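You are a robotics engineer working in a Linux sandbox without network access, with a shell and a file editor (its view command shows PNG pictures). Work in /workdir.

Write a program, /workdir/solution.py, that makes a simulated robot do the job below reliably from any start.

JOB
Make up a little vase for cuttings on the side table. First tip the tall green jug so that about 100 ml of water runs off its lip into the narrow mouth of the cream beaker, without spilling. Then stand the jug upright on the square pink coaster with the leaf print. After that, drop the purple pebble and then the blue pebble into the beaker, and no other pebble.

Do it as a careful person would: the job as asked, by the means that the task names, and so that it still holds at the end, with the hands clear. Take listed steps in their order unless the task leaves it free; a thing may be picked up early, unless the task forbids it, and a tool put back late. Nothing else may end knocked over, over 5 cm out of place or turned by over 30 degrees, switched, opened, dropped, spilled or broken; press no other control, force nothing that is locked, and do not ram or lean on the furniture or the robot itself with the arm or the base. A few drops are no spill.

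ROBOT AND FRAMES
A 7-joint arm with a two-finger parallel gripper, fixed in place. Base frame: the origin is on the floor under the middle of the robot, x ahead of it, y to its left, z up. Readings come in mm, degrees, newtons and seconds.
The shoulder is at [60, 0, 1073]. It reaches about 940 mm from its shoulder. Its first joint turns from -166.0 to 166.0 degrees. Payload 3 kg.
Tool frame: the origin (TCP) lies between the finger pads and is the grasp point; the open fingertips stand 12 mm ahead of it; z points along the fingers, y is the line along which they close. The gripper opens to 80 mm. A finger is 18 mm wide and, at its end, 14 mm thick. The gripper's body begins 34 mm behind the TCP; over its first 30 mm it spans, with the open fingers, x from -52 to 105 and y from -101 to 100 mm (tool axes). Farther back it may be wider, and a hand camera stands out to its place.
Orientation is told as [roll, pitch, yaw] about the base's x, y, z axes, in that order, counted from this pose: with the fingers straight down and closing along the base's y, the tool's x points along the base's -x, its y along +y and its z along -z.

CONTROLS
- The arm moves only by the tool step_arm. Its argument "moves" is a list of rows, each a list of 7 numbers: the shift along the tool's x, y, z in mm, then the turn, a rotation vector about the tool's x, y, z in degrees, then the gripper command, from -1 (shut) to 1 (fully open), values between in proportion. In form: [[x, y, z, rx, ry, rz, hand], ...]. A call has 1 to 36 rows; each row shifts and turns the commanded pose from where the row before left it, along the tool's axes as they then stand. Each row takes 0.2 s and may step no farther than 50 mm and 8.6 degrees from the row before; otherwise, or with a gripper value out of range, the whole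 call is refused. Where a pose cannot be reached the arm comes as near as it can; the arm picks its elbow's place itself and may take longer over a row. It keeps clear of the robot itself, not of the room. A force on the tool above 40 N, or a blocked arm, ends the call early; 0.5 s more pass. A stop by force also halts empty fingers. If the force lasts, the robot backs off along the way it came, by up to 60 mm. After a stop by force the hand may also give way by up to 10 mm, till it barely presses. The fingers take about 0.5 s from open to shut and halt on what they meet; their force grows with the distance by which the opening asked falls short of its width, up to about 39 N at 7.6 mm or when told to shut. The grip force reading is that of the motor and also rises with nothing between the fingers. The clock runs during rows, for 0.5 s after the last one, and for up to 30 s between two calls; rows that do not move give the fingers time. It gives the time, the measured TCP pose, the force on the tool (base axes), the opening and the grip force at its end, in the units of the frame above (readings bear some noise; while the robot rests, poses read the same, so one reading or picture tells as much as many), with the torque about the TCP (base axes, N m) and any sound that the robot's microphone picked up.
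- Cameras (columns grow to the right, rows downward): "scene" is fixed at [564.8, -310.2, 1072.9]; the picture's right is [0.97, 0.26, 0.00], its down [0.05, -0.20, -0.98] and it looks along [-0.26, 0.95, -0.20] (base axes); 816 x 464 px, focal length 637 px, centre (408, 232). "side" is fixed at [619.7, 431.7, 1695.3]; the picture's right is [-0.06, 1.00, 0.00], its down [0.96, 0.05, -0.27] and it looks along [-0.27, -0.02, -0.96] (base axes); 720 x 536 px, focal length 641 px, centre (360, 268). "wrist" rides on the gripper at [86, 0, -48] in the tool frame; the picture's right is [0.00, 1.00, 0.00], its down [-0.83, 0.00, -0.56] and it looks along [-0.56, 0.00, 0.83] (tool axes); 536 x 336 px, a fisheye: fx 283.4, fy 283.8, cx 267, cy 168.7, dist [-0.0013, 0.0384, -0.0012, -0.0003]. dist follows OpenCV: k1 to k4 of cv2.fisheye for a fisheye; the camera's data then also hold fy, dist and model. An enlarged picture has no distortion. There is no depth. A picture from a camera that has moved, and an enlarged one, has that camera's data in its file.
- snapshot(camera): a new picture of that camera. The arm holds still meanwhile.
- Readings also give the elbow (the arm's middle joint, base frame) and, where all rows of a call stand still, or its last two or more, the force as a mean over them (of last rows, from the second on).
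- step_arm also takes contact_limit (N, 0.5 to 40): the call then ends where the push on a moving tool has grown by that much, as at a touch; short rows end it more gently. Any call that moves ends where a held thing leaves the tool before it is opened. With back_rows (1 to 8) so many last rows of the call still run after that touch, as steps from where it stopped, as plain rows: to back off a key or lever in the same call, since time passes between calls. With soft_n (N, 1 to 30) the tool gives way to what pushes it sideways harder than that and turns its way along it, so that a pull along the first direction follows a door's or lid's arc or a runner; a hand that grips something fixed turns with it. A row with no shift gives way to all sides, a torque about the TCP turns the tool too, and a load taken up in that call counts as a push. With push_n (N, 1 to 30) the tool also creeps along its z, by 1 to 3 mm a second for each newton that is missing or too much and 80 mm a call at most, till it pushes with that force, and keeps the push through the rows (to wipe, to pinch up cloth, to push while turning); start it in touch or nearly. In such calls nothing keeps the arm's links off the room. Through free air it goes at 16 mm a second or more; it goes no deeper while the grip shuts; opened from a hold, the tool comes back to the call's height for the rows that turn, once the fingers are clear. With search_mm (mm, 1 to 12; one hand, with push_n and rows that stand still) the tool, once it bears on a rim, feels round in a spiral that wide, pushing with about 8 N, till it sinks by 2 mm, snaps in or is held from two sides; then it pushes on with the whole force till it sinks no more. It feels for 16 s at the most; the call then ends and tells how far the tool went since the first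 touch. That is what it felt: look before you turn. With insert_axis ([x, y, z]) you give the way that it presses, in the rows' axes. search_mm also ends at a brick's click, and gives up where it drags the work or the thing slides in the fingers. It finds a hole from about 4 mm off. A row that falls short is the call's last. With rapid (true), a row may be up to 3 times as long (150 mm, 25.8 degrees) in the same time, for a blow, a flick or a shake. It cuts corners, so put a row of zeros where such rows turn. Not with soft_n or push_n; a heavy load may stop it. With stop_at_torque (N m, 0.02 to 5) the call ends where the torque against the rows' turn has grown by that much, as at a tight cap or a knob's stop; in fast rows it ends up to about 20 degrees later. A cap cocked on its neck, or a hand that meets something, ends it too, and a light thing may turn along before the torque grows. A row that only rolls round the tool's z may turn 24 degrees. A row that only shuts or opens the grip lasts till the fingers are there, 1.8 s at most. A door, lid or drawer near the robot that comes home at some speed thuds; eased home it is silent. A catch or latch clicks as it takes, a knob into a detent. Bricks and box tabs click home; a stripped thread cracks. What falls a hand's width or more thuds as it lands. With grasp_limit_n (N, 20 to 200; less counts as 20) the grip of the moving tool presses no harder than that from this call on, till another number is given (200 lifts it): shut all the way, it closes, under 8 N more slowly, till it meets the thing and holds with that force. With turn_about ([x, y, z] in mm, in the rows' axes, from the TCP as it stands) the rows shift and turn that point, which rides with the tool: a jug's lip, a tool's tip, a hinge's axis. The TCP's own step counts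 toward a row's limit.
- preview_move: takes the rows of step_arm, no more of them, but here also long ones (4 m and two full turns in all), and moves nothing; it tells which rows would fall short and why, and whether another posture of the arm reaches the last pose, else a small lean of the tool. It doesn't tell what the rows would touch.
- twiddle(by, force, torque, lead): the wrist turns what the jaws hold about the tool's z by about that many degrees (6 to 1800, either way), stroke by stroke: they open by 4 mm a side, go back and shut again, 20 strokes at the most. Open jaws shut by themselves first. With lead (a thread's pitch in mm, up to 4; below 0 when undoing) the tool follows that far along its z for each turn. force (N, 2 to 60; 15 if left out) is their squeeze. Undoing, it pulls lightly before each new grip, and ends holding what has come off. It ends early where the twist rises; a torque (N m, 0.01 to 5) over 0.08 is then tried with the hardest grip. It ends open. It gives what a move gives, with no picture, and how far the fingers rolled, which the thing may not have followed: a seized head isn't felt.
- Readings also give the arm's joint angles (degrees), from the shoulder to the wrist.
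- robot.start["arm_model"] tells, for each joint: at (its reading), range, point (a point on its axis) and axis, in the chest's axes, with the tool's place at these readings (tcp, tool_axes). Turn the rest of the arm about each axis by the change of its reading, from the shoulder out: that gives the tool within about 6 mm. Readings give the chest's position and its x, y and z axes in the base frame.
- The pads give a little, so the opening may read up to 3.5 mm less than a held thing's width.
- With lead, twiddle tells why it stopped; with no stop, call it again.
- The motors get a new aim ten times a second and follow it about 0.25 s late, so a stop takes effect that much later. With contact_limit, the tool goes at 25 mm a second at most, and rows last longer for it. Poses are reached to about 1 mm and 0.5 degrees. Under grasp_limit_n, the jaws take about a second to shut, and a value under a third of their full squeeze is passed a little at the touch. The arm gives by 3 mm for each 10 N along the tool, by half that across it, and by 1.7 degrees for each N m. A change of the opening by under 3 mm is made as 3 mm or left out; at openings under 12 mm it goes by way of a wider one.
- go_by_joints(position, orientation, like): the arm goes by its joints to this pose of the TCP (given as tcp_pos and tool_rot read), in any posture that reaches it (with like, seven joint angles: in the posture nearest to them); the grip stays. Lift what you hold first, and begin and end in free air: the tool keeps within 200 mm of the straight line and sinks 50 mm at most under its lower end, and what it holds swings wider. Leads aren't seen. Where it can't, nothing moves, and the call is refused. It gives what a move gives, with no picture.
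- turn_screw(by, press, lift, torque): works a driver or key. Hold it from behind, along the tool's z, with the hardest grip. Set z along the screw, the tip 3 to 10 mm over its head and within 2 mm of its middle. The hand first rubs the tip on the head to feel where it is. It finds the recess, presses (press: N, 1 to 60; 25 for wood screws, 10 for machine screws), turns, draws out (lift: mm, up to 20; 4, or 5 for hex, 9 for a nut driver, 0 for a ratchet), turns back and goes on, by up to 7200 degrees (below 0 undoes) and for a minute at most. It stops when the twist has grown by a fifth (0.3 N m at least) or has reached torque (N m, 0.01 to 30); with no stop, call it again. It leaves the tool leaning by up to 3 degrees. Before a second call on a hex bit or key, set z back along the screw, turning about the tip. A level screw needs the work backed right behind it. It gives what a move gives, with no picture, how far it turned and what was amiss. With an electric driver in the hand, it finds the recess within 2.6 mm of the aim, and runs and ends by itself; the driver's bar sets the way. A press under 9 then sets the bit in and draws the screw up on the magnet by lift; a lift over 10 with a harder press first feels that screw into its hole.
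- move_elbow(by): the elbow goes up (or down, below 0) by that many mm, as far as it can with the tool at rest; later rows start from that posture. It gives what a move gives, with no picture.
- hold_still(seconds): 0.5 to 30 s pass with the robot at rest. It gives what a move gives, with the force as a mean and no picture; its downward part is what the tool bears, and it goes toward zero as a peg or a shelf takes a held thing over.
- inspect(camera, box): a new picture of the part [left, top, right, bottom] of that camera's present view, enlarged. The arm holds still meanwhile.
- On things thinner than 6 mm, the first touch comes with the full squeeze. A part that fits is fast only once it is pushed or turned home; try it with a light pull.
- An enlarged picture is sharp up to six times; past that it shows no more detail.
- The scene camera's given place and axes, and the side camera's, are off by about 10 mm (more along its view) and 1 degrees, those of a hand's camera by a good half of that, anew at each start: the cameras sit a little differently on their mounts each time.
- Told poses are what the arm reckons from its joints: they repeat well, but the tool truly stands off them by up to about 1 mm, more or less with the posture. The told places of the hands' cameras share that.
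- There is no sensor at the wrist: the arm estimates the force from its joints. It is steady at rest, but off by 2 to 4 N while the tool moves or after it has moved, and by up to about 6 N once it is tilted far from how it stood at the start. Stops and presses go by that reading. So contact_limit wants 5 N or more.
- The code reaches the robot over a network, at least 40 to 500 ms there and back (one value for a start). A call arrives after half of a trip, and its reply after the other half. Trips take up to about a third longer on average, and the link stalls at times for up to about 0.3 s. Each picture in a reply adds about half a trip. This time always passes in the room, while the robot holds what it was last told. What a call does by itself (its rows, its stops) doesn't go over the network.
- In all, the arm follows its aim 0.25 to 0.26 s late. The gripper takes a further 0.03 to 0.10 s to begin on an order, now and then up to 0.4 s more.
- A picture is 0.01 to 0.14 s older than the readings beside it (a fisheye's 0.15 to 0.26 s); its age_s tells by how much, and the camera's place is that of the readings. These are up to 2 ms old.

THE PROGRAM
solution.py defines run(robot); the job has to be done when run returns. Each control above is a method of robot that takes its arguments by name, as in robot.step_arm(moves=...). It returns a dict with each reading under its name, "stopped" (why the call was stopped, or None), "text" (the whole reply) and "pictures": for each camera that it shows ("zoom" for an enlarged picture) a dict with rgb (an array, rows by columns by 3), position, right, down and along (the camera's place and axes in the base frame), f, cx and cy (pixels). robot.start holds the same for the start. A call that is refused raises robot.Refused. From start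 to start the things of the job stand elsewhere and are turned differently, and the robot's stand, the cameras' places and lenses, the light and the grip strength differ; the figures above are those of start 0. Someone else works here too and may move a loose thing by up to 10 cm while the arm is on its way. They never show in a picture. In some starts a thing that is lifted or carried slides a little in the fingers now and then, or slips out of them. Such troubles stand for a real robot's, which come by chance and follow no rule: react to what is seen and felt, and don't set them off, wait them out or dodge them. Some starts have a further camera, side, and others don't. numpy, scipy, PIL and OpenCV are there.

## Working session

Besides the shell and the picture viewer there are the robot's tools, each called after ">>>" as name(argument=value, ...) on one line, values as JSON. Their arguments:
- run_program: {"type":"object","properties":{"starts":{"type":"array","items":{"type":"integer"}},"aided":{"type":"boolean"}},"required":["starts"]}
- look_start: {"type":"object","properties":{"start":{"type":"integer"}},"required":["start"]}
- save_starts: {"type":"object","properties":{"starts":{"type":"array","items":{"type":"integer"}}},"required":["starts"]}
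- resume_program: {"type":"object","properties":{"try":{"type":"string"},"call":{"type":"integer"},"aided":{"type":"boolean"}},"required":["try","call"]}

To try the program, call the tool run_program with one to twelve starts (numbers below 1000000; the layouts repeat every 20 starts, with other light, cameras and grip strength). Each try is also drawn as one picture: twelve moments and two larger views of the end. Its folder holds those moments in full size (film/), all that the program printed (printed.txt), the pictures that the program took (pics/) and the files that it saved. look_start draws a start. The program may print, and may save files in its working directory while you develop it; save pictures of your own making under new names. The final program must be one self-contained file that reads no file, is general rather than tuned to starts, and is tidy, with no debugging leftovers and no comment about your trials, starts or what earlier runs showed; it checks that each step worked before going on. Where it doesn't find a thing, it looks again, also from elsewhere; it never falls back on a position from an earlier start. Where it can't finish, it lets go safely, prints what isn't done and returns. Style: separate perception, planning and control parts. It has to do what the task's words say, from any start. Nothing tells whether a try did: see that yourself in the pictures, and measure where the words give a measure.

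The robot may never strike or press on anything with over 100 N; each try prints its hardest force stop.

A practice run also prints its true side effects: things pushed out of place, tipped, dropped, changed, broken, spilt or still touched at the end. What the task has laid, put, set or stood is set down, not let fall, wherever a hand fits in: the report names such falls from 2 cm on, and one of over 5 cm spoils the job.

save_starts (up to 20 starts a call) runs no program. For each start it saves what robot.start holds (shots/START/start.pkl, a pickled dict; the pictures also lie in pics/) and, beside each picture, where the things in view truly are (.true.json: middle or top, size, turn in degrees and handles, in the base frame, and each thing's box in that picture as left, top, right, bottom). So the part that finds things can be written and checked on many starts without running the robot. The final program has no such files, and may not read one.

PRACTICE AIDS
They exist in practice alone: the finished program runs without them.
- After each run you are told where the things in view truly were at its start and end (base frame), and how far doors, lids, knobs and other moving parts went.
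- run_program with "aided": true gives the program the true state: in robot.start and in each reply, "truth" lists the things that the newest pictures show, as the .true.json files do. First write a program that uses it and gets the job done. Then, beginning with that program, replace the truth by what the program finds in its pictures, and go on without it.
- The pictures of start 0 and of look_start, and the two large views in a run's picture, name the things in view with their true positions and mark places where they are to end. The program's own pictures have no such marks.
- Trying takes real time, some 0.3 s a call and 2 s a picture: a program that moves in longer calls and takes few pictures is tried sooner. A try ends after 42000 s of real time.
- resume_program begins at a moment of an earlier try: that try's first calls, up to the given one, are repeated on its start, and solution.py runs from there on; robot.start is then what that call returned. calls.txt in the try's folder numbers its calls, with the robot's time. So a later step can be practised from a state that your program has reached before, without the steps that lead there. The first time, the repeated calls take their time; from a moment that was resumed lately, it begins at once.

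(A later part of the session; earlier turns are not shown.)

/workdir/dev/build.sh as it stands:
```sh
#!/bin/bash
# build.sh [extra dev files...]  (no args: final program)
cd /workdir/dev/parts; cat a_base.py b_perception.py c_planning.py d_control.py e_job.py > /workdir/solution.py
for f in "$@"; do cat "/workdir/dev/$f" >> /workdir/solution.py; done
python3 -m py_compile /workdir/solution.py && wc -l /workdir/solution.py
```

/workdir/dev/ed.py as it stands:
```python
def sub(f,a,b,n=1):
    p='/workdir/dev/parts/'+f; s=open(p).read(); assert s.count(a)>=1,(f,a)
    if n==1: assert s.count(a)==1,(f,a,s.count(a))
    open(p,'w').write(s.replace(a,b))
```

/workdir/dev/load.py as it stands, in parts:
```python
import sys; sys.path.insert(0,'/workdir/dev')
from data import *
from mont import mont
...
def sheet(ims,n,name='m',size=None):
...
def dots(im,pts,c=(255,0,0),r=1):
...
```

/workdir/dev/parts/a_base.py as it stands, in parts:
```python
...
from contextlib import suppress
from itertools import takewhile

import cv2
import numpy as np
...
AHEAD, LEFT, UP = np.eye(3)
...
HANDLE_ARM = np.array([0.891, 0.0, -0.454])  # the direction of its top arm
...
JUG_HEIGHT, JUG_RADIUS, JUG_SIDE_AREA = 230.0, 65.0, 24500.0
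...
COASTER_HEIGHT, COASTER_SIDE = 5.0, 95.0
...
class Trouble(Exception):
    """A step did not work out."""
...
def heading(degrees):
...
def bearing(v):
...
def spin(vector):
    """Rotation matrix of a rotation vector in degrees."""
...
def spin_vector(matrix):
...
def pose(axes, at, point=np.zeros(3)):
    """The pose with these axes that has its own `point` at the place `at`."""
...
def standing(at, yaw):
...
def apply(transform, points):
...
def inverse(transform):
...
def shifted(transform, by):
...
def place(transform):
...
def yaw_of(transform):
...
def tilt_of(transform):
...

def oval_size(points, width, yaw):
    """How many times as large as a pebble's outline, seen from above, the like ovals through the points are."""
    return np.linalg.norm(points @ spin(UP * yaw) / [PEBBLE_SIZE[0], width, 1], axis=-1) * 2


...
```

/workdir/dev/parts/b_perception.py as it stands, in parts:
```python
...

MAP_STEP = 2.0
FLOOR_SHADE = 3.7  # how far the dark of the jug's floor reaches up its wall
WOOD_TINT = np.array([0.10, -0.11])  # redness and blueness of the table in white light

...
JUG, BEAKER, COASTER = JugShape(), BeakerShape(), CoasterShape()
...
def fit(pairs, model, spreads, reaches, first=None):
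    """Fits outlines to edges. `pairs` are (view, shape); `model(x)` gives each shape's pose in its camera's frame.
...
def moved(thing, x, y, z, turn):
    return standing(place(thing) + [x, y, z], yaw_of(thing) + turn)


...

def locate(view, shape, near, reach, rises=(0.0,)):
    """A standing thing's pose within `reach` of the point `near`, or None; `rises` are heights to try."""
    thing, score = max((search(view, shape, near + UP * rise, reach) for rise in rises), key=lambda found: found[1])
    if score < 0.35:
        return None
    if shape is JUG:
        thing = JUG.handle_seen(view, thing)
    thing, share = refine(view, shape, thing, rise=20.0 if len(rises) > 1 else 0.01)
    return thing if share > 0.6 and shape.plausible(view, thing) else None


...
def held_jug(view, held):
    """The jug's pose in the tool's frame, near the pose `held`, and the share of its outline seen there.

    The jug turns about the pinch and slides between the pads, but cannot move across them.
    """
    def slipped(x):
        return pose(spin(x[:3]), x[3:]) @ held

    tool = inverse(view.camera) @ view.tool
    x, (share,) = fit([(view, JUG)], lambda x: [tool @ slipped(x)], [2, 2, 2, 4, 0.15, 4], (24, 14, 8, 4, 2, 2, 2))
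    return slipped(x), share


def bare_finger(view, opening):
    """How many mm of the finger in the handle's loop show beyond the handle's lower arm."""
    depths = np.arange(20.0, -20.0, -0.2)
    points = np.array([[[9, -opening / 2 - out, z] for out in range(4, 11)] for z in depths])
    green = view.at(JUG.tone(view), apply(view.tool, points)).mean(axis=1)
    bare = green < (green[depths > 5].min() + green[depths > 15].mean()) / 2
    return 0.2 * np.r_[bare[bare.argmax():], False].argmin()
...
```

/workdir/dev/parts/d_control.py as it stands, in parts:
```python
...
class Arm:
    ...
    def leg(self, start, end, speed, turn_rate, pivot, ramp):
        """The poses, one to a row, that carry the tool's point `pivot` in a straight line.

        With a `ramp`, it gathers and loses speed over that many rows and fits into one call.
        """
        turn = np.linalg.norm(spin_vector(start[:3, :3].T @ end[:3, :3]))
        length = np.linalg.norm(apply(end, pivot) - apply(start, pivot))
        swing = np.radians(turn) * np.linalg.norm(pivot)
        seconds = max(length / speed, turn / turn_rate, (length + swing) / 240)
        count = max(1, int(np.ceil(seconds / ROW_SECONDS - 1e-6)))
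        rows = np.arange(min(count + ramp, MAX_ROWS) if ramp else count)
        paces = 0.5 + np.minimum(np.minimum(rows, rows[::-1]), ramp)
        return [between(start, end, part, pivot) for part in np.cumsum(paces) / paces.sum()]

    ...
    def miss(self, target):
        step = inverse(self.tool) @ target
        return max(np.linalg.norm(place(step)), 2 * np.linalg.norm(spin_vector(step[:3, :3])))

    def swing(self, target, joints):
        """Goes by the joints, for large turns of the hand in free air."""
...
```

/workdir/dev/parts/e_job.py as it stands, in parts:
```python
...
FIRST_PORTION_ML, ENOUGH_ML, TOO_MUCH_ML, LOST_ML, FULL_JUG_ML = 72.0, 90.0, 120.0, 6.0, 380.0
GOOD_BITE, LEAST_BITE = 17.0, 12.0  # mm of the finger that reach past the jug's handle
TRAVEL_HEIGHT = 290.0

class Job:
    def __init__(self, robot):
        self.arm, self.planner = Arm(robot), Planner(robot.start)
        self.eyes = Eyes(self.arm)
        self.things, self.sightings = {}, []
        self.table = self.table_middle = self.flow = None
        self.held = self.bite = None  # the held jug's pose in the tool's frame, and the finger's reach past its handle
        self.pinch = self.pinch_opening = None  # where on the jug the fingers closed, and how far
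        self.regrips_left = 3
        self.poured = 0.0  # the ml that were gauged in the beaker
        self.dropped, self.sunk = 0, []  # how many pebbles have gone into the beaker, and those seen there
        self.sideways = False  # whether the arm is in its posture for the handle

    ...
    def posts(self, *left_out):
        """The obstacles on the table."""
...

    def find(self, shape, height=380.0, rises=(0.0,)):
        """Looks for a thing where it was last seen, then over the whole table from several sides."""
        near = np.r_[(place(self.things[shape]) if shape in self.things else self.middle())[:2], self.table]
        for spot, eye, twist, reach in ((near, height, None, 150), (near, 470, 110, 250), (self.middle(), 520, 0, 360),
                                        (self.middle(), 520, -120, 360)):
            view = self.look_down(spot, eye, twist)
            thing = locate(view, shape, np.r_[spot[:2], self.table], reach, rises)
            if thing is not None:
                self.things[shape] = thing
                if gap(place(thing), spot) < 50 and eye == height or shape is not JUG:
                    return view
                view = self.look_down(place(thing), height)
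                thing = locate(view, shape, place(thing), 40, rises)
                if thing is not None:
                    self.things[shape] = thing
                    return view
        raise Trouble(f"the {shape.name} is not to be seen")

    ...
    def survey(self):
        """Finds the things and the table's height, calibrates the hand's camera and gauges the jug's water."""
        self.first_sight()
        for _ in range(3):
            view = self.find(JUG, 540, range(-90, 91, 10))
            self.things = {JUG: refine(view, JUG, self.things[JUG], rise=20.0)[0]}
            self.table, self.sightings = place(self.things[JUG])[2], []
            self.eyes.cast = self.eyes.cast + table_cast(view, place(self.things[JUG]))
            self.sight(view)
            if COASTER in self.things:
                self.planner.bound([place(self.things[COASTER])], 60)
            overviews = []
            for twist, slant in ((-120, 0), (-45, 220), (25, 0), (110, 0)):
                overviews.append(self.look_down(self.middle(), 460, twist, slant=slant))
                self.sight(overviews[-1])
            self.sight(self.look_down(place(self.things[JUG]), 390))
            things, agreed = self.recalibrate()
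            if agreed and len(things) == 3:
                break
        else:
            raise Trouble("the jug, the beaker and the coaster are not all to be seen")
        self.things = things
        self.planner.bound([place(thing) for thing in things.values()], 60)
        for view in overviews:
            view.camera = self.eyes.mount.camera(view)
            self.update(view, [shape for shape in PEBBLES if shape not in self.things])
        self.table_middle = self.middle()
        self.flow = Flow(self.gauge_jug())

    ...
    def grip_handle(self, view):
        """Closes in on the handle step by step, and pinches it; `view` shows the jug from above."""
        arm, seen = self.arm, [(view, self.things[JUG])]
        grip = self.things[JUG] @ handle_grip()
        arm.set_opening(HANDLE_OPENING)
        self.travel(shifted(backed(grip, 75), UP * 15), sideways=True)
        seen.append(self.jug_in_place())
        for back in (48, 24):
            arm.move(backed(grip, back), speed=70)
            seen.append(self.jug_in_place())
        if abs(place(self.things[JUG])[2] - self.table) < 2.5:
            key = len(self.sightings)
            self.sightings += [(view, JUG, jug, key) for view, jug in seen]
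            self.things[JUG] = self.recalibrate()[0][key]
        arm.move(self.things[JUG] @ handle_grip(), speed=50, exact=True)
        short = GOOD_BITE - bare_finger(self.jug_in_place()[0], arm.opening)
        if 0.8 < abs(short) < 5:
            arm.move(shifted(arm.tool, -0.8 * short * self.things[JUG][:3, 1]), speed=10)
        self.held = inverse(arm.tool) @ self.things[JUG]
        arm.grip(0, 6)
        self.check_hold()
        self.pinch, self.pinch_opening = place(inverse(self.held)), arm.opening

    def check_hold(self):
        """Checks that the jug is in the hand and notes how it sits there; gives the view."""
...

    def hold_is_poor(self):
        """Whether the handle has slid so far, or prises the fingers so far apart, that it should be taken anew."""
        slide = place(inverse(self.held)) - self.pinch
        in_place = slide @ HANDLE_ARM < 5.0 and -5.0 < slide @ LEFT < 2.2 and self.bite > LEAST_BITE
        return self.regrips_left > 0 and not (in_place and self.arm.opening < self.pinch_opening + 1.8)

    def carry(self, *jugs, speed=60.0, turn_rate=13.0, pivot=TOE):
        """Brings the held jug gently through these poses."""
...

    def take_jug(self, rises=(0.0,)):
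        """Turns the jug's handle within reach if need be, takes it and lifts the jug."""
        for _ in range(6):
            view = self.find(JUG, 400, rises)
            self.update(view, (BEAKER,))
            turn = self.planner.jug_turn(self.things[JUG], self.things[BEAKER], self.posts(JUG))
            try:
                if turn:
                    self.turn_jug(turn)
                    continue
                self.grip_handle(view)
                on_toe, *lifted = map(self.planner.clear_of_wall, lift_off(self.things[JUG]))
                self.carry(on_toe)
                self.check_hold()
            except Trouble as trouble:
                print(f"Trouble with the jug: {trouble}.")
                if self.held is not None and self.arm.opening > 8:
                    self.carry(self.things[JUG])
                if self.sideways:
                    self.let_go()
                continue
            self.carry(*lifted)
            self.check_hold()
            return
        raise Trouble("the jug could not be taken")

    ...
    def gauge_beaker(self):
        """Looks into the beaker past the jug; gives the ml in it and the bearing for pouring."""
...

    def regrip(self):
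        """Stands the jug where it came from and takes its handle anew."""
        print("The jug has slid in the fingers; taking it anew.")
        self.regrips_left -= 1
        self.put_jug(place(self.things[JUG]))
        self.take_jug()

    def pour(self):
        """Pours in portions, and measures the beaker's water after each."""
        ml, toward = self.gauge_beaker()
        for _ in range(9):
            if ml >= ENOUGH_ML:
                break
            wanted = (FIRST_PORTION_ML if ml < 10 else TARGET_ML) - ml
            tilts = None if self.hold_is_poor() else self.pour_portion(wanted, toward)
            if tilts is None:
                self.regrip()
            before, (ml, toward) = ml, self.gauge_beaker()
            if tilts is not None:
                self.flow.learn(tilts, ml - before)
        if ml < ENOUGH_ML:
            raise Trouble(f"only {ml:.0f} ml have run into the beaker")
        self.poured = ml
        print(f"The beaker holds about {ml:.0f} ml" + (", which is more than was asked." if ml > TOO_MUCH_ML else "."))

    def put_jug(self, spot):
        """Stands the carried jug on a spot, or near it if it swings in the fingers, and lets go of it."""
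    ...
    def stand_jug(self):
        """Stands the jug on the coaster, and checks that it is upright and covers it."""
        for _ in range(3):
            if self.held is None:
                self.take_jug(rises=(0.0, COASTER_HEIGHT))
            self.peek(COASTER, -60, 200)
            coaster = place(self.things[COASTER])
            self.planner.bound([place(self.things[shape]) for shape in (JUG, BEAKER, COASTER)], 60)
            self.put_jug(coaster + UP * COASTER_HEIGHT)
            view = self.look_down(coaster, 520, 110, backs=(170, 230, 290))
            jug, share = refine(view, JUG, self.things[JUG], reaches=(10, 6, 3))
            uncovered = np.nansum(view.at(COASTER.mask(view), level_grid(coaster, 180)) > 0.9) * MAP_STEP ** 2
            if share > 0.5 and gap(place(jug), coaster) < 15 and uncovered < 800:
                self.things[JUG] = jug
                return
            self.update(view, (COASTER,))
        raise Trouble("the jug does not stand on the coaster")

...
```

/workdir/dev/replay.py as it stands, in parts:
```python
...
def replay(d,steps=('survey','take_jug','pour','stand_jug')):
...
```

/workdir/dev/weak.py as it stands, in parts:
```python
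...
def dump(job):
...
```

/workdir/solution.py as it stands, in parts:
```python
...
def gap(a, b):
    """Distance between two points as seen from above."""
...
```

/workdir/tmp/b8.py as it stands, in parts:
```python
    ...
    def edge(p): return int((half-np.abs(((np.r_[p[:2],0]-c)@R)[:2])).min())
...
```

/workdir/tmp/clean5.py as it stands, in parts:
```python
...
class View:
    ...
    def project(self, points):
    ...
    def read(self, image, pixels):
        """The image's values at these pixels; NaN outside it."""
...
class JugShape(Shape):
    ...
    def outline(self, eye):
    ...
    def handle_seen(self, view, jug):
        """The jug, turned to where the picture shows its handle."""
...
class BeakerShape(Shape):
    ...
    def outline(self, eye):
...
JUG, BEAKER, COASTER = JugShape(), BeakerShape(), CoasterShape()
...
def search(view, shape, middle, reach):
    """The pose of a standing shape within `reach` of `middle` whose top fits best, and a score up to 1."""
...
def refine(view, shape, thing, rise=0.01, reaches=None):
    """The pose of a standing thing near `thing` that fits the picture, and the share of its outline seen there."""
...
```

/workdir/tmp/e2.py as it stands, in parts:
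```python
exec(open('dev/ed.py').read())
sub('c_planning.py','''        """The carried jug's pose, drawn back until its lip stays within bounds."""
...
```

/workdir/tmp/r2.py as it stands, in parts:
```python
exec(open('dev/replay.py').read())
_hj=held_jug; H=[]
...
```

View /workdir/tmp/m.png

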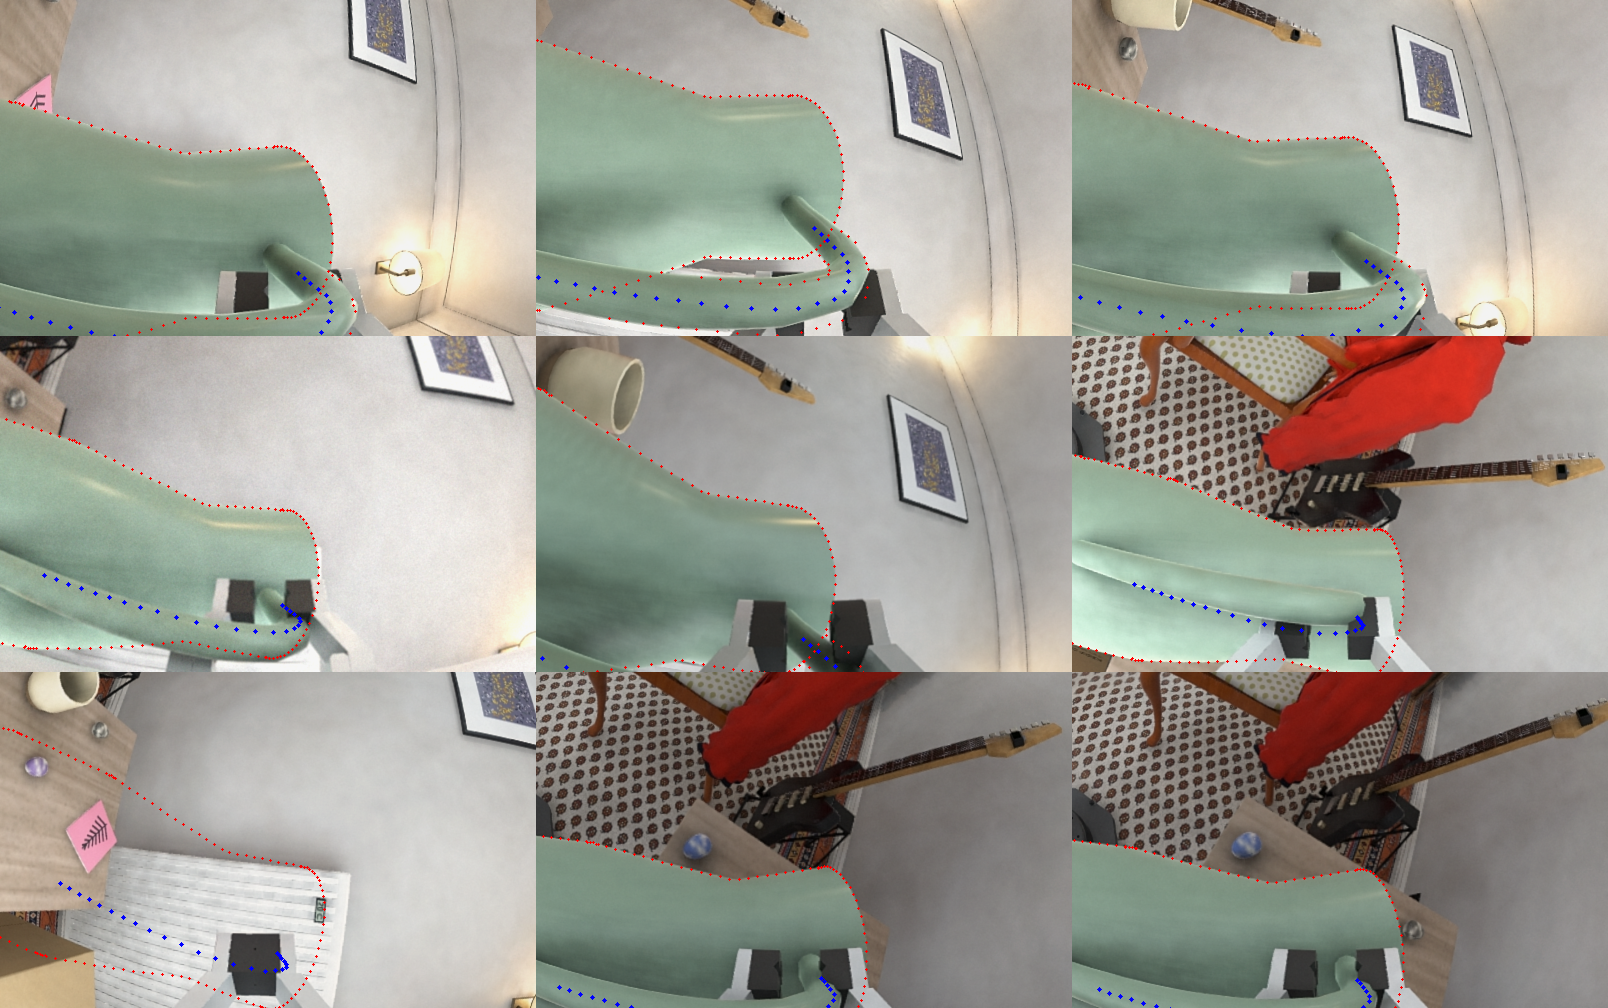

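```bash
cd /workdir; cat > tmp/f2.py <<'E'
exec(open('dev/replay.py').read())
_l=locate; C=[]
def locate(v,shape,*a):
    r=_l(v,shape,*a)
    if shape is JUG: C.append((v,a,r))
    return r
j=replay('runs/158_start727')
pickle.dump((C[-4:],j.table),open('tmp/L727.pkl','wb'))
ims=[]
for v,(near,reach,rises),r in C[-4:]:
    thing, score = max((search(v, JUG, near + UP * rise, reach) for rise in rises), key=lambda f: f[1])
    t2,sh=refine(v,JUG,JUG.handle_seen(v,thing),rise=20.)
    print(near,reach,rises,r is not None,place(thing),round(score,2),place(t2),yaw_of(t2),round(sh,2))
    p=JUG.outline(apply(inverse(t2),place(v.camera)))[0]
    im=v.rgb.copy(); dots(im,v.project(apply(t2,p))); ims.append(im)
sheet(ims,2,size=(804,504))
E
python3 tmp/f2.py
```

```text
The jug has slid in the fingers; taking it anew.
The jug has slid in the fingers; taking it anew.
The jug has slid in the fingers; taking it anew.
The beaker holds about 100 ml.
end the green jug is not to be seen
[537.2 401.8 690.8] 150 (0.0, 5.0) False [467.2 407.8 690.8] 0.54 [467.4 405.3 694. ] -99.61519282095817 0.24
[537.2 401.8 690.8] 250 (0.0, 5.0) False [467.2 405.8 690.8] 0.74 [476.2 403.8 704.9] -107.13401237923765 0.3
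[398.7 370.1 690.8] 360 (0.0, 5.0) False [466.7 404.1 695.8] 0.91 [472.7 406.5 686.4] -104.83649271712773 0.5
[398.7 370.1 690.8] 360 (0.0, 5.0) False [466.7 406.1 695.8] 0.87 [469.5 406.1 692.9] -103.93916599650892 0.45
```

View /workdir/tmp/m.png

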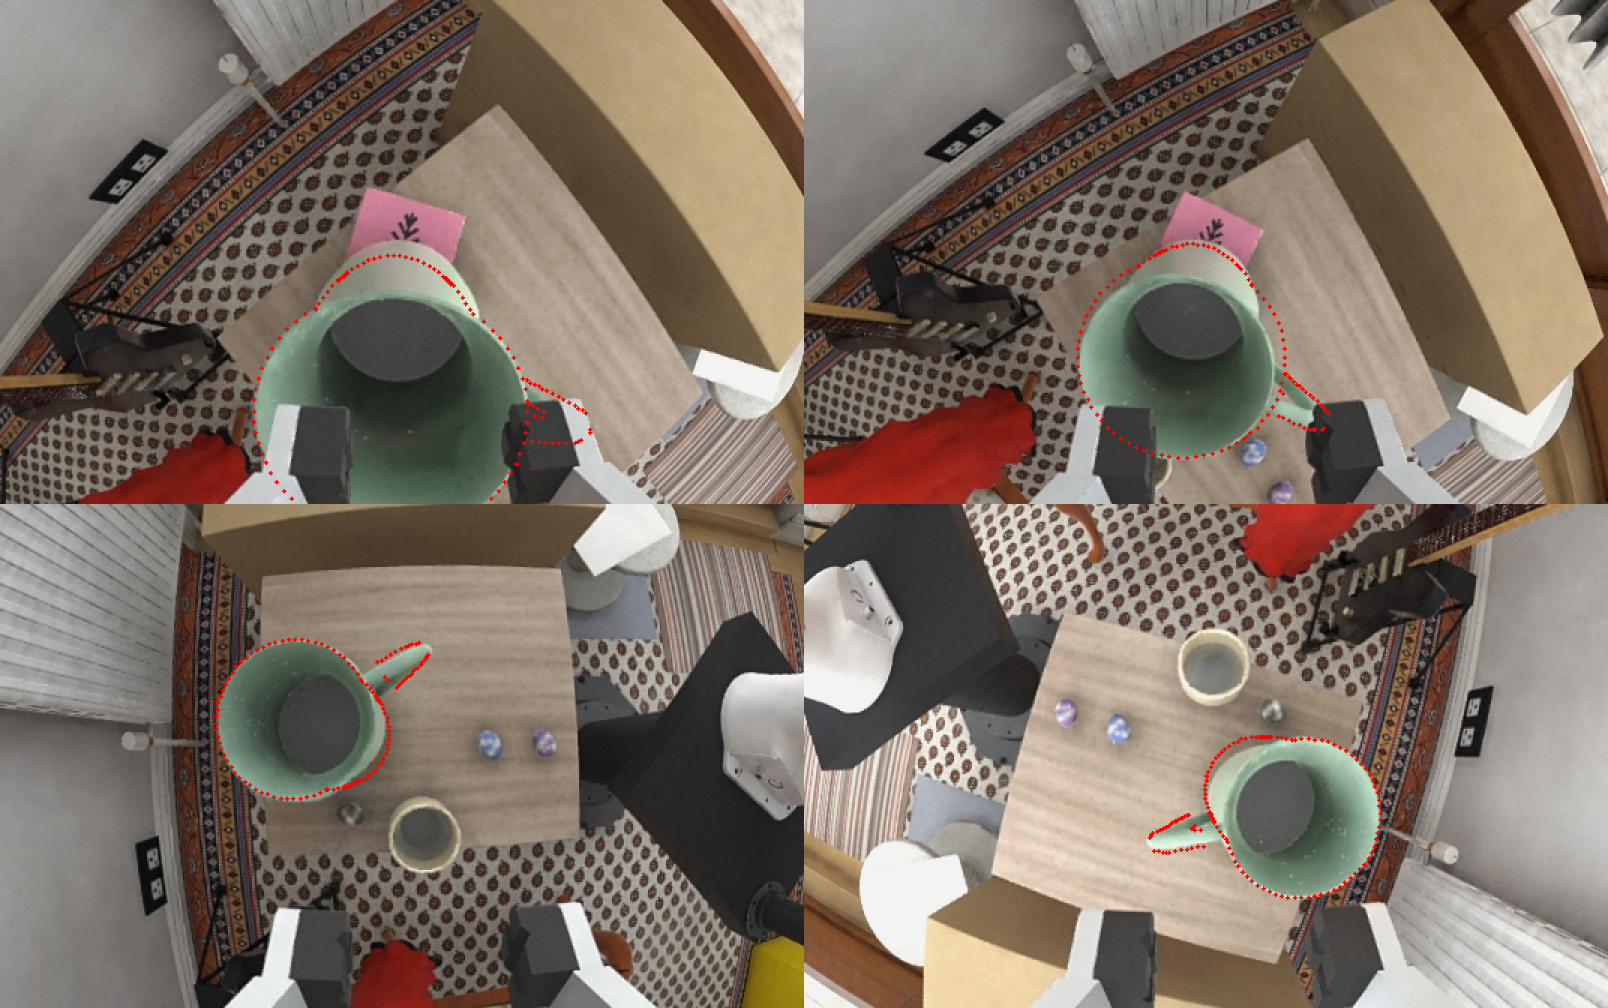

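```bash
cd /workdir; cat > tmp/e1.py <<'E'
exec(open('dev/ed.py').read())
B,J='b_perception.py','e_job.py'
sub('a_base.py','''def oval_size(''','''def turn_between(start, end):
    return float(np.linalg.norm(spin_vector(start[:3, :3].T @ end[:3, :3])))


def oval_size(''')
sub('d_control.py','turn = np.linalg.norm(spin_vector(start[:3, :3].T @ end[:3, :3]))','turn = turn_between(start, end)')
sub('d_control.py','''        step = inverse(self.tool) @ target
        return max(np.linalg.norm(place(step)), 2 * np.linalg.norm(spin_vector(step[:3, :3])))
''','''        return max(np.linalg.norm(place(target) - place(self.tool)), 2 * turn_between(self.tool, target))
''')
sub(B,'''    return standing(place(thing) + [x, y, z], yaw_of(thing) + turn)
''','''    return pose(spin(UP * turn) @ thing[:3, :3], place(thing) + [x, y, z])
''')
sub(B,'''def locate(view, shape, near, reach, rises=(0.0,)):
    """A standing thing's pose within `reach` of the point `near`, or None; `rises` are heights to try."""
''','''def rests(jug, coaster):
    """The poses in which a jug that was found by its rim may rest: on the table, the coaster or the coaster's edge."""
    local = apply(inverse(coaster), place(jug))
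    beyond = coaster[:3, :3] @ (local - np.clip(local, -COASTER_SIDE / 2, COASTER_SIDE / 2))
    slope = COASTER_HEIGHT / (0.8 * JUG_RADIUS + np.linalg.norm(beyond))
    axes = spin(heading(bearing(beyond) + 90) * np.degrees(slope)) @ jug[:3, :3]
    leaning = pose(axes, place(jug) + UP * (JUG_HEIGHT + slope * JUG_RADIUS), UP * JUG_HEIGHT)
    return jug, shifted(jug, UP * COASTER_HEIGHT), leaning


def locate(view, shape, near, reach, rises=(0.0,), coaster=None):
    """A standing thing's pose within `reach` of the point `near`, or None.

    `rises` are heights to try; `coaster` is the coaster's pose if the thing may rest on it.
    """
''')
sub(B,'''    thing, share = refine(view, shape, thing, rise=20.0 if len(rises) > 1 else 0.01)
''','''    thing, share = max((refine(view, shape, guess, rise=20.0 if len(rises) > 1 else 0.01)
                        for guess in ([thing] if coaster is None else rests(thing, coaster))), key=SCORE)
''')
sub(B,'for rise in rises), key=lambda found: found[1])','for rise in rises), key=SCORE)')
sub(B,'''MAP_STEP = 2.0
''','''MAP_STEP = 2.0
SCORE = itemgetter(1)  # of a pair (pose, score)
''')
sub('a_base.py','''from itertools import takewhile
''','''from itertools import takewhile
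from operator import itemgetter
''')
sub(B,'''    The jug turns about the pinch and slides between the pads, but cannot move across them.
    """
    def slipped(x):
        return pose(spin(x[:3]), x[3:]) @ held

    tool = inverse(view.camera) @ view.tool
    x, (share,) = fit([(view, JUG)], lambda x: [tool @ slipped(x)], [2, 2, 2, 4, 0.15, 4], (24, 14, 8, 4, 2, 2, 2))
    return slipped(x), share
''','''    The jug turns about the pinch and slides between the pads, but cannot move across them.
    If it is not seen close to `held`, it is looked for where it may have swung to.
    """
    def slipped(start, x):
        return pose(spin(x[:3]), x[3:]) @ start

    def fitted(swing):
        start = pose(spin(held[:3, :3] @ swing), np.zeros(3)) @ held
        x, (share,) = fit([(view, JUG)], lambda x: [inverse(view.camera) @ view.tool @ slipped(start, x)],
                          [2, 2, 2, 4, 0.15, 4], (24, 14, 8, 4, 2, 2, 2))
        return slipped(start, x), share

    close = fitted(np.zeros(3))
    swings = [UP * yaw + HANDLE_ARM * roll for yaw in range(-20, 41, 10) for roll in (-12, 0, 12)]
    return close if SCORE(close) > 0.6 else max(map(fitted, swings), key=SCORE)
''')
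sub(J,'''GOOD_BITE, LEAST_BITE = 17.0, 12.0  # mm of the finger that reach past the jug's handle
''','''GOOD_BITE = 17.0  # the mm of the finger that are to reach past the jug's handle
''')
sub(J,'''        self.pinch = self.pinch_opening = None  # where on the jug the fingers closed, and how far
        self.regrips_left = 3
''','''        self.first_held = self.first_opening = None  # that pose and the opening when the fingers had just closed
        self.regrips_left = 5
''')
sub(J,'''    def find(self, shape, height=380.0, rises=(0.0,)):''','''    def find(self, shape, height=380.0, **hints):''')
sub(J,'''self.table], reach, rises)''','''self.table], reach, **hints)''')
sub(J,'''place(thing), 40, rises)''','''place(thing), 40, **hints)''')
sub(J,'self.find(JUG, 540, range(-90, 91, 10))','self.find(JUG, 540, rises=range(-90, 91, 10))')
sub(J,'def take_jug(self, rises=(0.0,)):','def take_jug(self, coaster=None):')
sub(J,'self.find(JUG, 400, rises)','self.find(JUG, 400, coaster=coaster)')
sub(J,'self.take_jug(rises=(0.0, COASTER_HEIGHT))','self.take_jug(self.things[COASTER])')
sub(J,'- self.table) < 2.5:','- self.table) < 1:')
sub(J,'self.pinch, self.pinch_opening = place(inverse(self.held)), arm.opening','self.first_held, self.first_opening = self.held, arm.opening')
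sub(J,'''    def hold_is_poor(self):
        """Whether the handle has slid so far, or prises the fingers so far apart, that it should be taken anew."""
        slide = place(inverse(self.held)) - self.pinch
        in_place = slide @ HANDLE_ARM < 5.0 and -5.0 < slide @ LEFT < 2.2 and self.bite > LEAST_BITE
        return self.regrips_left > 0 and not (in_place and self.arm.opening < self.pinch_opening + 1.8)
''','''    def swing(self):
        """How far the jug has turned in the fingers since they closed."""
        return turn_between(self.first_held, self.held)

    def hold_is_poor(self):
        """Whether the handle has slid or turned, or prises the fingers apart, so far that it should be taken anew."""
        sound = abs(self.bite - GOOD_BITE) < 5 and self.swing() < 9 and self.arm.opening < self.first_opening + 1.8
        return self.regrips_left > 0 and not sound
''')
sub(J,'''    def regrip(self):
        """Stands the jug where it came from and takes its handle anew."""
        print("The jug has slid in the fingers; taking it anew.")
        self.regrips_left -= 1
        self.put_jug(place(self.things[JUG]))
        self.take_jug()
''','''    def secure_hold(self):
        """As long as the hold is poor, stands the jug where it came from and takes its handle anew."""
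        while self.hold_is_poor():
            print("The jug has slid in the fingers; taking it anew.")
            self.regrips_left -= 1
            self.put_jug(place(self.things[JUG]))
            self.take_jug()
''')
sub(J,'''        ml, toward = self.gauge_beaker()
        for _ in range(9):''','''        self.secure_hold()
        ml, toward = self.gauge_beaker()
        for _ in range(11):''')
sub(J,'self.regrip()','self.secure_hold()')
sub(J,'''            self.check_hold()
            self.carry(*poses[4:]''','''            self.check_hold()
            if self.swing() > 17:
                raise Trouble("the jug swings in the fingers")
            self.carry(*poses[4:]''')
E
python3 tmp/e1.py && dev/build.sh && python3 tmp/lint.py; awk 'length>120' solution.py
cat > tmp/f3.py <<'E'
exec(open('dev/load.py').read())
C,table=pickle.load(open('tmp/L727.pkl','rb'))
co=standing(np.array([537.,402,table]),-101.)
for v,(near,reach,rises),r in C:
    t=locate(v,JUG,near,reach,coaster=co); th=JUG.handle_seen(v,search(v,JUG,near,reach)[0])
    print(t is not None and (place(t),round(yaw_of(t),1),round(tilt_of(t),1)),[round(refine(v,JUG,g)[1],2) for g in rests(th,co)])
for f in ('ha','hb'):
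    for d,es in pickle.load(open(f'tmp/{f}.pkl','rb')).items():
        print(d[-5:],' '.join('%.0f'%turn_between(es[0][4],e[4]) for e in es),'minshare %.2f'%min(e[5] for e in es))
E
python3 tmp/f3.py; grep -n "moved(" dev/parts/*.py
```

```text
1753 /workdir/solution.py
undefined set()
once ['GREY']
False [np.float64(0.18), np.float64(0.21), np.float64(0.55)]
(array([482.2, 401.8, 695.7]), -105.2, 3.9) [np.float64(0.46), np.float64(0.38), np.float64(0.71)]
(array([482.7, 401.3, 695.8]), -105.9, 4.0) [np.float64(0.5), np.float64(0.53), np.float64(0.72)]
(array([482.5, 402.1, 695.8]), -105.8, 4.0) [np.float64(0.42), np.float64(0.46), np.float64(0.79)]
rt712 0 0 0 1 2 2 2 2 2 2 2 2 2 2 2 1 2 minshare 0.72
rt713 0 0 0 0 0 0 0 1 1 1 1 1 1 1 1 1 1 minshare 0.81
rt714 0 0 0 0 1 1 1 1 1 1 1 1 1 1 1 1 1 minshare 0.75
rt715 0 0 0 0 0 1 1 2 2 1 1 1 1 2 1 2 3 minshare 0.82
rt716 0 0 0 2 2 2 2 2 1 1 1 2 1 1 1 1 1 minshare 0.79
rt717 0 0 0 0 0 0 0 0 0 0 0 0 1 0 0 0 1 minshare 0.78
rt718 0 0 0 0 0 1 1 1 1 1 1 1 1 1 1 1 0 minshare 0.75
rt719 0 0 0 1 1 2 3 5 4 4 3 3 4 2 2 1 1 minshare 0.68
rt720 0 0 0 0 1 0 1 2 1 1 1 2 2 minshare 0.11
rt721 0 0 0 0 1 0 1 2 1 1 1 2 2 1 1 1 1 minshare 0.70
rt722 0 0 0 0 1 1 1 1 1 1 1 1 1 1 1 0 0 minshare 0.77
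rt723 0 0 0 0 1 1 1 1 1 1 1 1 1 1 1 1 1 minshare 0.70
t1002 0 0 1 0 0 0 0 1 1 1 1 1 1 2 1 1 1 minshare 0.81
t1050 0 0 0 0 1 0 0 0 1 1 0 0 0 0 0 0 1 minshare 0.70
t1059 0 0 0 0 0 0 0 0 0 0 0 0 1 0 0 0 0 minshare 0.81
t1065 0 0 0 0 1 1 1 1 1 1 0 0 1 1 0 1 1 1 1 1 minshare 0.77
t1071 0 0 0 1 1 1 1 1 1 1 1 1 1 1 1 1 1 minshare 0.84
t1072 0 0 0 0 1 1 1 2 1 1 1 2 2 2 2 1 1 minshare 0.71
t1088 0 1 0 0 1 1 3 3 3 3 2 3 3 3 2 1 2 minshare 0.80
t1100 0 0 0 0 0 0 0 0 1 0 0 5 5 5 5 4 4 minshare 0.81
t1103 0 0 0 0 1 1 2 2 1 2 2 2 2 2 2 2 2 minshare 0.63
t1104 0 1 0 0 1 1 1 1 1 1 1 1 1 1 1 1 1 minshare 0.67
t1116 0 0 0 0 1 1 1 1 1 1 1 1 1 1 1 1 1 minshare 0.79
rt704 0 0 0 1 1 1 1 1 1 1 1 1 1 1 1 1 1 minshare 0.78
dev/parts/b_perception.py:305:def moved(thing, x, y, z, turn):
dev/parts/b_perception.py:311:    x, (share,) = fit([(view, shape)], lambda x: [inverse(view.camera) @ moved(thing, *x)], [10, 10, rise, 5],
dev/parts/b_perception.py:313:    return moved(thing, *x), share
dev/parts/b_perception.py:407:        things = {key: moved(thing, dx, dy, table + x[6] - place(thing)[2], turn)
dev/parts/b_perception.py:415:    first = [inverse(view.camera) @ moved(thing, 0, 0, 0, 90 * round((yaw_of(guesses[key]) - yaw_of(thing)) / 90))
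```

```bash
cd /workdir; cat > tmp/e1.py <<'E'
exec(open('dev/ed.py').read())
sub('e_job.py','locate(view, shape, place(thing), 40, **hints)','locate(view, shape, np.r_[place(thing)[:2], self.table], 40, **hints)')
E
python3 tmp/e1.py; cat > dev/exp9.py <<'E'

# dev: no water, no pebbles; the first set-down is put half off the coaster on purpose
import os
def slot(name):
    for k in range(99):
        try: os.mkdir('/workdir/tmp/%s%d'%(name,k)); return k
        except FileExistsError: pass
def _dry(self):
    self.secure_hold(); self.gauge_beaker(); self.secure_hold(); self.off=True
Job.pour=_dry; Job.off=False
Job.drop_pebble=lambda s,shape:None; Job.check_water=lambda s:None
_put=Job.put_jug
def _p(s,spot):
    if s.off:
        k=slot('slot'); s.off=False
        far=[62,75,40,90,70,58][k%6]
        w=max((-35,0,35,60),key=lambda a:min([30]+[gap(spot+heading(225+a)*far,f)-r-65 for f,r,_ in s.posts(JUG)])-0.01*abs(a-[0,35,60][k%3]))
        spot=spot+heading(225+w)*far; print('OFF',far,w,end='; ')
    _put(s,spot)
Job.put_jug=_p
_ch=Job.check_hold
def _c(s):
    v=_ch(s); print('%.0f/%.0f'%(s.bite,s.swing() if s.first_held is not None else 0),end=' '); return v
Job.check_hold=_c
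_gh=Job.grip_handle
def _g(s,v):
    j=s.things[JUG]; print('| grip z%.1f t%.1f:'%(place(j)[2]-s.table,tilt_of(j)),end=' '); _gh(s,v)
Job.grip_handle=_g
_td=Job.touch_down
def _t(s): print('TOUCHDOWN',end=' '); _td(s)
Job.touch_down=_t
E
dev/build.sh; cp solution.py tmp/clean6.py; rm -rf tmp/slot*; dev/build.sh exp9.py
```

```text
1753 /workdir/solution.py
1784 /workdir/solution.py
```

>>> run_program(starts=[735,727,731,730,720,715])

```text
start 735: the program ran to its end; ended at 184 s after 127 calls; force stops 0; side effects: none; picture: runs/160_start735/film.png
truly, at the start (base frame, mm): enamel jug middle [509.0, 268.0, 805.0], turned 135.0 degrees; stoneware beaker middle [445.0, 385.0, 732.0], turned 125.0 degrees; printed coaster middle [656.0, 365.0, 692.0], turned -130.0 degrees; polished pebble middle [354.0, 344.0, 699.0], turned -15.0 degrees; polished pebble middle [301.0, 402.0, 699.0], turned -56.0 degrees
truly, at the end (base frame, mm): enamel jug middle [638.0, 346.0, 810.0], turned 136.0 degrees; stoneware beaker middle [445.0, 385.0, 732.0], turned 125.0 degrees; printed coaster middle [656.0, 365.0, 692.0], turned -130.0 degrees; polished pebble middle [354.0, 344.0, 699.0], turned -15.0 degrees; polished pebble middle [301.0, 402.0, 699.0], turned -56.0 degrees
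| grip z0.0 t0.0: 16/0 16/0 16/0 16/0 16/1 OFF 62 0; 16/0 16/0 | grip z4.5 t3.6: 15/0 15/0 15/0 14/0 15/0 15/0 The job is done.

start 727: the program ran to its end; ended at 251 s after 141 calls; force stops 0; side effects: none; picture: runs/160_start727/film.png
truly, at the start (base frame, mm): enamel jug middle [469.0, 195.0, 805.0], turned -52.0 degrees; stoneware beaker middle [322.0, 418.0, 732.0], turned 36.0 degrees; printed coaster middle [537.0, 401.0, 692.0], turned -101.0 degrees; polished pebble middle [276.0, 241.0, 699.0], turned 160.0 degrees; polished pebble middle [325.0, 291.0, 699.0], turned -14.0 degrees; polished pebble middle [393.0, 463.0, 699.0], turned -135.0 degrees
truly, at the end (base frame, mm): enamel jug middle [521.0, 381.0, 810.0], turned 142.0 degrees; stoneware beaker middle [322.0, 418.0, 732.0], turned 36.0 degrees; printed coaster middle [536.0, 401.0, 692.0], turned -101.0 degrees; polished pebble middle [276.0, 241.0, 699.0], turned 160.0 degrees; polished pebble middle [325.0, 291.0, 699.0], turned -14.0 degrees; polished pebble middle [393.0, 463.0, 699.0], turned -135.0 degrees
| grip z0.0 t0.0: 17/0 17/0 17/4 17/5 16/8 OFF 70 35; 16/9 16/9 | grip z4.2 t3.4: 16/1 16/4 16/4 11/4 11/3 11/3 The job is done.

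start 731: the program ran to its end; ended at 227 s after 140 calls; force stops 0; side effects: none; picture: runs/160_start731/film.png
truly, at the start (base frame, mm): enamel jug middle [511.0, 386.0, 805.0], turned -131.0 degrees; stoneware beaker middle [399.0, 522.0, 732.0], turned -167.0 degrees; printed coaster middle [618.0, 570.0, 692.0], turned -70.0 degrees; polished pebble middle [478.0, 580.0, 699.0], turned -137.0 degrees; polished pebble middle [310.0, 435.0, 699.0], turned 71.0 degrees
truly, at the end (base frame, mm): enamel jug middle [611.0, 544.0, 810.0], turned 165.0 degrees; stoneware beaker middle [399.0, 522.0, 732.0], turned -167.0 degrees; printed coaster middle [618.0, 570.0, 692.0], turned -70.0 degrees; polished pebble middle [478.0, 580.0, 699.0], turned -137.0 degrees; polished pebble middle [310.0, 435.0, 699.0], turned 71.0 degrees
| grip z0.0 t0.0: 15/0 15/1 17/0 17/3 16/5 OFF 90 35; 17/1 18/4 | grip z3.8 t3.1: 16/1 15/1 15/0 15/2 15/1 18/4 The job is done.

start 730: the program ran to its end; ended at 190 s after 126 calls; force stops 0; side effects: none; picture: runs/160_start730/film.png
truly, at the start (base frame, mm): enamel jug middle [495.0, 254.0, 805.0], turned 135.0 degrees; stoneware beaker middle [366.0, 310.0, 732.0], turned -39.0 degrees; printed coaster middle [665.0, 375.0, 692.0], turned -6.0 degrees; polished pebble middle [419.0, 148.0, 699.0], turned -76.0 degrees; polished pebble middle [246.0, 327.0, 699.0], turned -93.0 degrees
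truly, at the end (base frame, mm): enamel jug middle [646.0, 356.0, 810.0], turned 137.0 degrees; stoneware beaker middle [366.0, 310.0, 732.0], turned -39.0 degrees; printed coaster middle [665.0, 375.0, 692.0], turned -6.0 degrees; polished pebble middle [419.0, 148.0, 699.0], turned -76.0 degrees; polished pebble middle [246.0, 327.0, 699.0], turned -93.0 degrees
| grip z0.0 t0.0: 16/0 16/0 16/0 16/0 16/0 OFF 40 60; 16/1 16/1 | grip z5.0 t0.0: 17/0 17/1 17/0 17/0 17/0 17/1 The job is done.

start 720: the program ran to its end; ended at 183 s after 127 calls; force stops 0; side effects: none; picture: runs/160_start720/film.png
truly, at the start (base frame, mm): enamel jug middle [512.0, 413.0, 805.0], turned 135.0 degrees; stoneware beaker middle [415.0, 521.0, 732.0], turned 84.0 degrees; printed coaster middle [647.0, 567.0, 692.0], turned -70.0 degrees; polished pebble middle [340.0, 421.0, 699.0], turned -94.0 degrees; polished pebble middle [285.0, 482.0, 699.0], turned 102.0 degrees
truly, at the end (base frame, mm): enamel jug middle [633.0, 544.0, 810.0], turned 149.0 degrees; stoneware beaker middle [415.0, 521.0, 732.0], turned 84.0 degrees; printed coaster middle [647.0, 567.0, 692.0], turned -70.0 degrees; polished pebble middle [340.0, 421.0, 699.0], turned -94.0 degrees; polished pebble middle [285.0, 482.0, 699.0], turned 102.0 degrees
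| grip z0.0 t0.0: 16/0 16/0 19/8 19/8 18/8 OFF 58 60; 18/8 19/9 | grip z4.8 t3.8: 17/0 17/1 16/1 16/0 16/1 17/1 The job is done.

start 715: the program ran to its end; ended at 179 s after 126 calls; force stops 0; side effects: none; picture: runs/160_start715/film.png
truly, at the start (base frame, mm): enamel jug middle [509.0, 268.0, 805.0], turned 135.0 degrees; stoneware beaker middle [445.0, 385.0, 732.0], turned 125.0 degrees; printed coaster middle [656.0, 365.0, 692.0], turned -130.0 degrees; polished pebble middle [354.0, 344.0, 699.0], turned -15.0 degrees; polished pebble middle [301.0, 402.0, 699.0], turned -56.0 degrees; polished pebble middle [457.0, 527.0, 699.0], turned -135.0 degrees
truly, at the end (base frame, mm): enamel jug middle [638.0, 346.0, 810.0], turned 136.0 degrees; stoneware beaker middle [445.0, 385.0, 732.0], turned 125.0 degrees; printed coaster middle [656.0, 365.0, 692.0], turned -130.0 degrees; polished pebble middle [354.0, 344.0, 699.0], turned -15.0 degrees; polished pebble middle [301.0, 402.0, 699.0], turned -56.0 degrees
| grip z0.0 t0.0: 16/0 16/0 16/0 16/1 16/1 OFF 75 35; 16/0 16/1 | grip z4.4 t3.5: 15/0 15/1 15/0 15/0 15/0 15/1 The job is done.
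```

```bash
cd /workdir; dev/build.sh; cmp solution.py tmp/clean6.py && echo same
```

```text
1753 /workdir/solution.py
same
```

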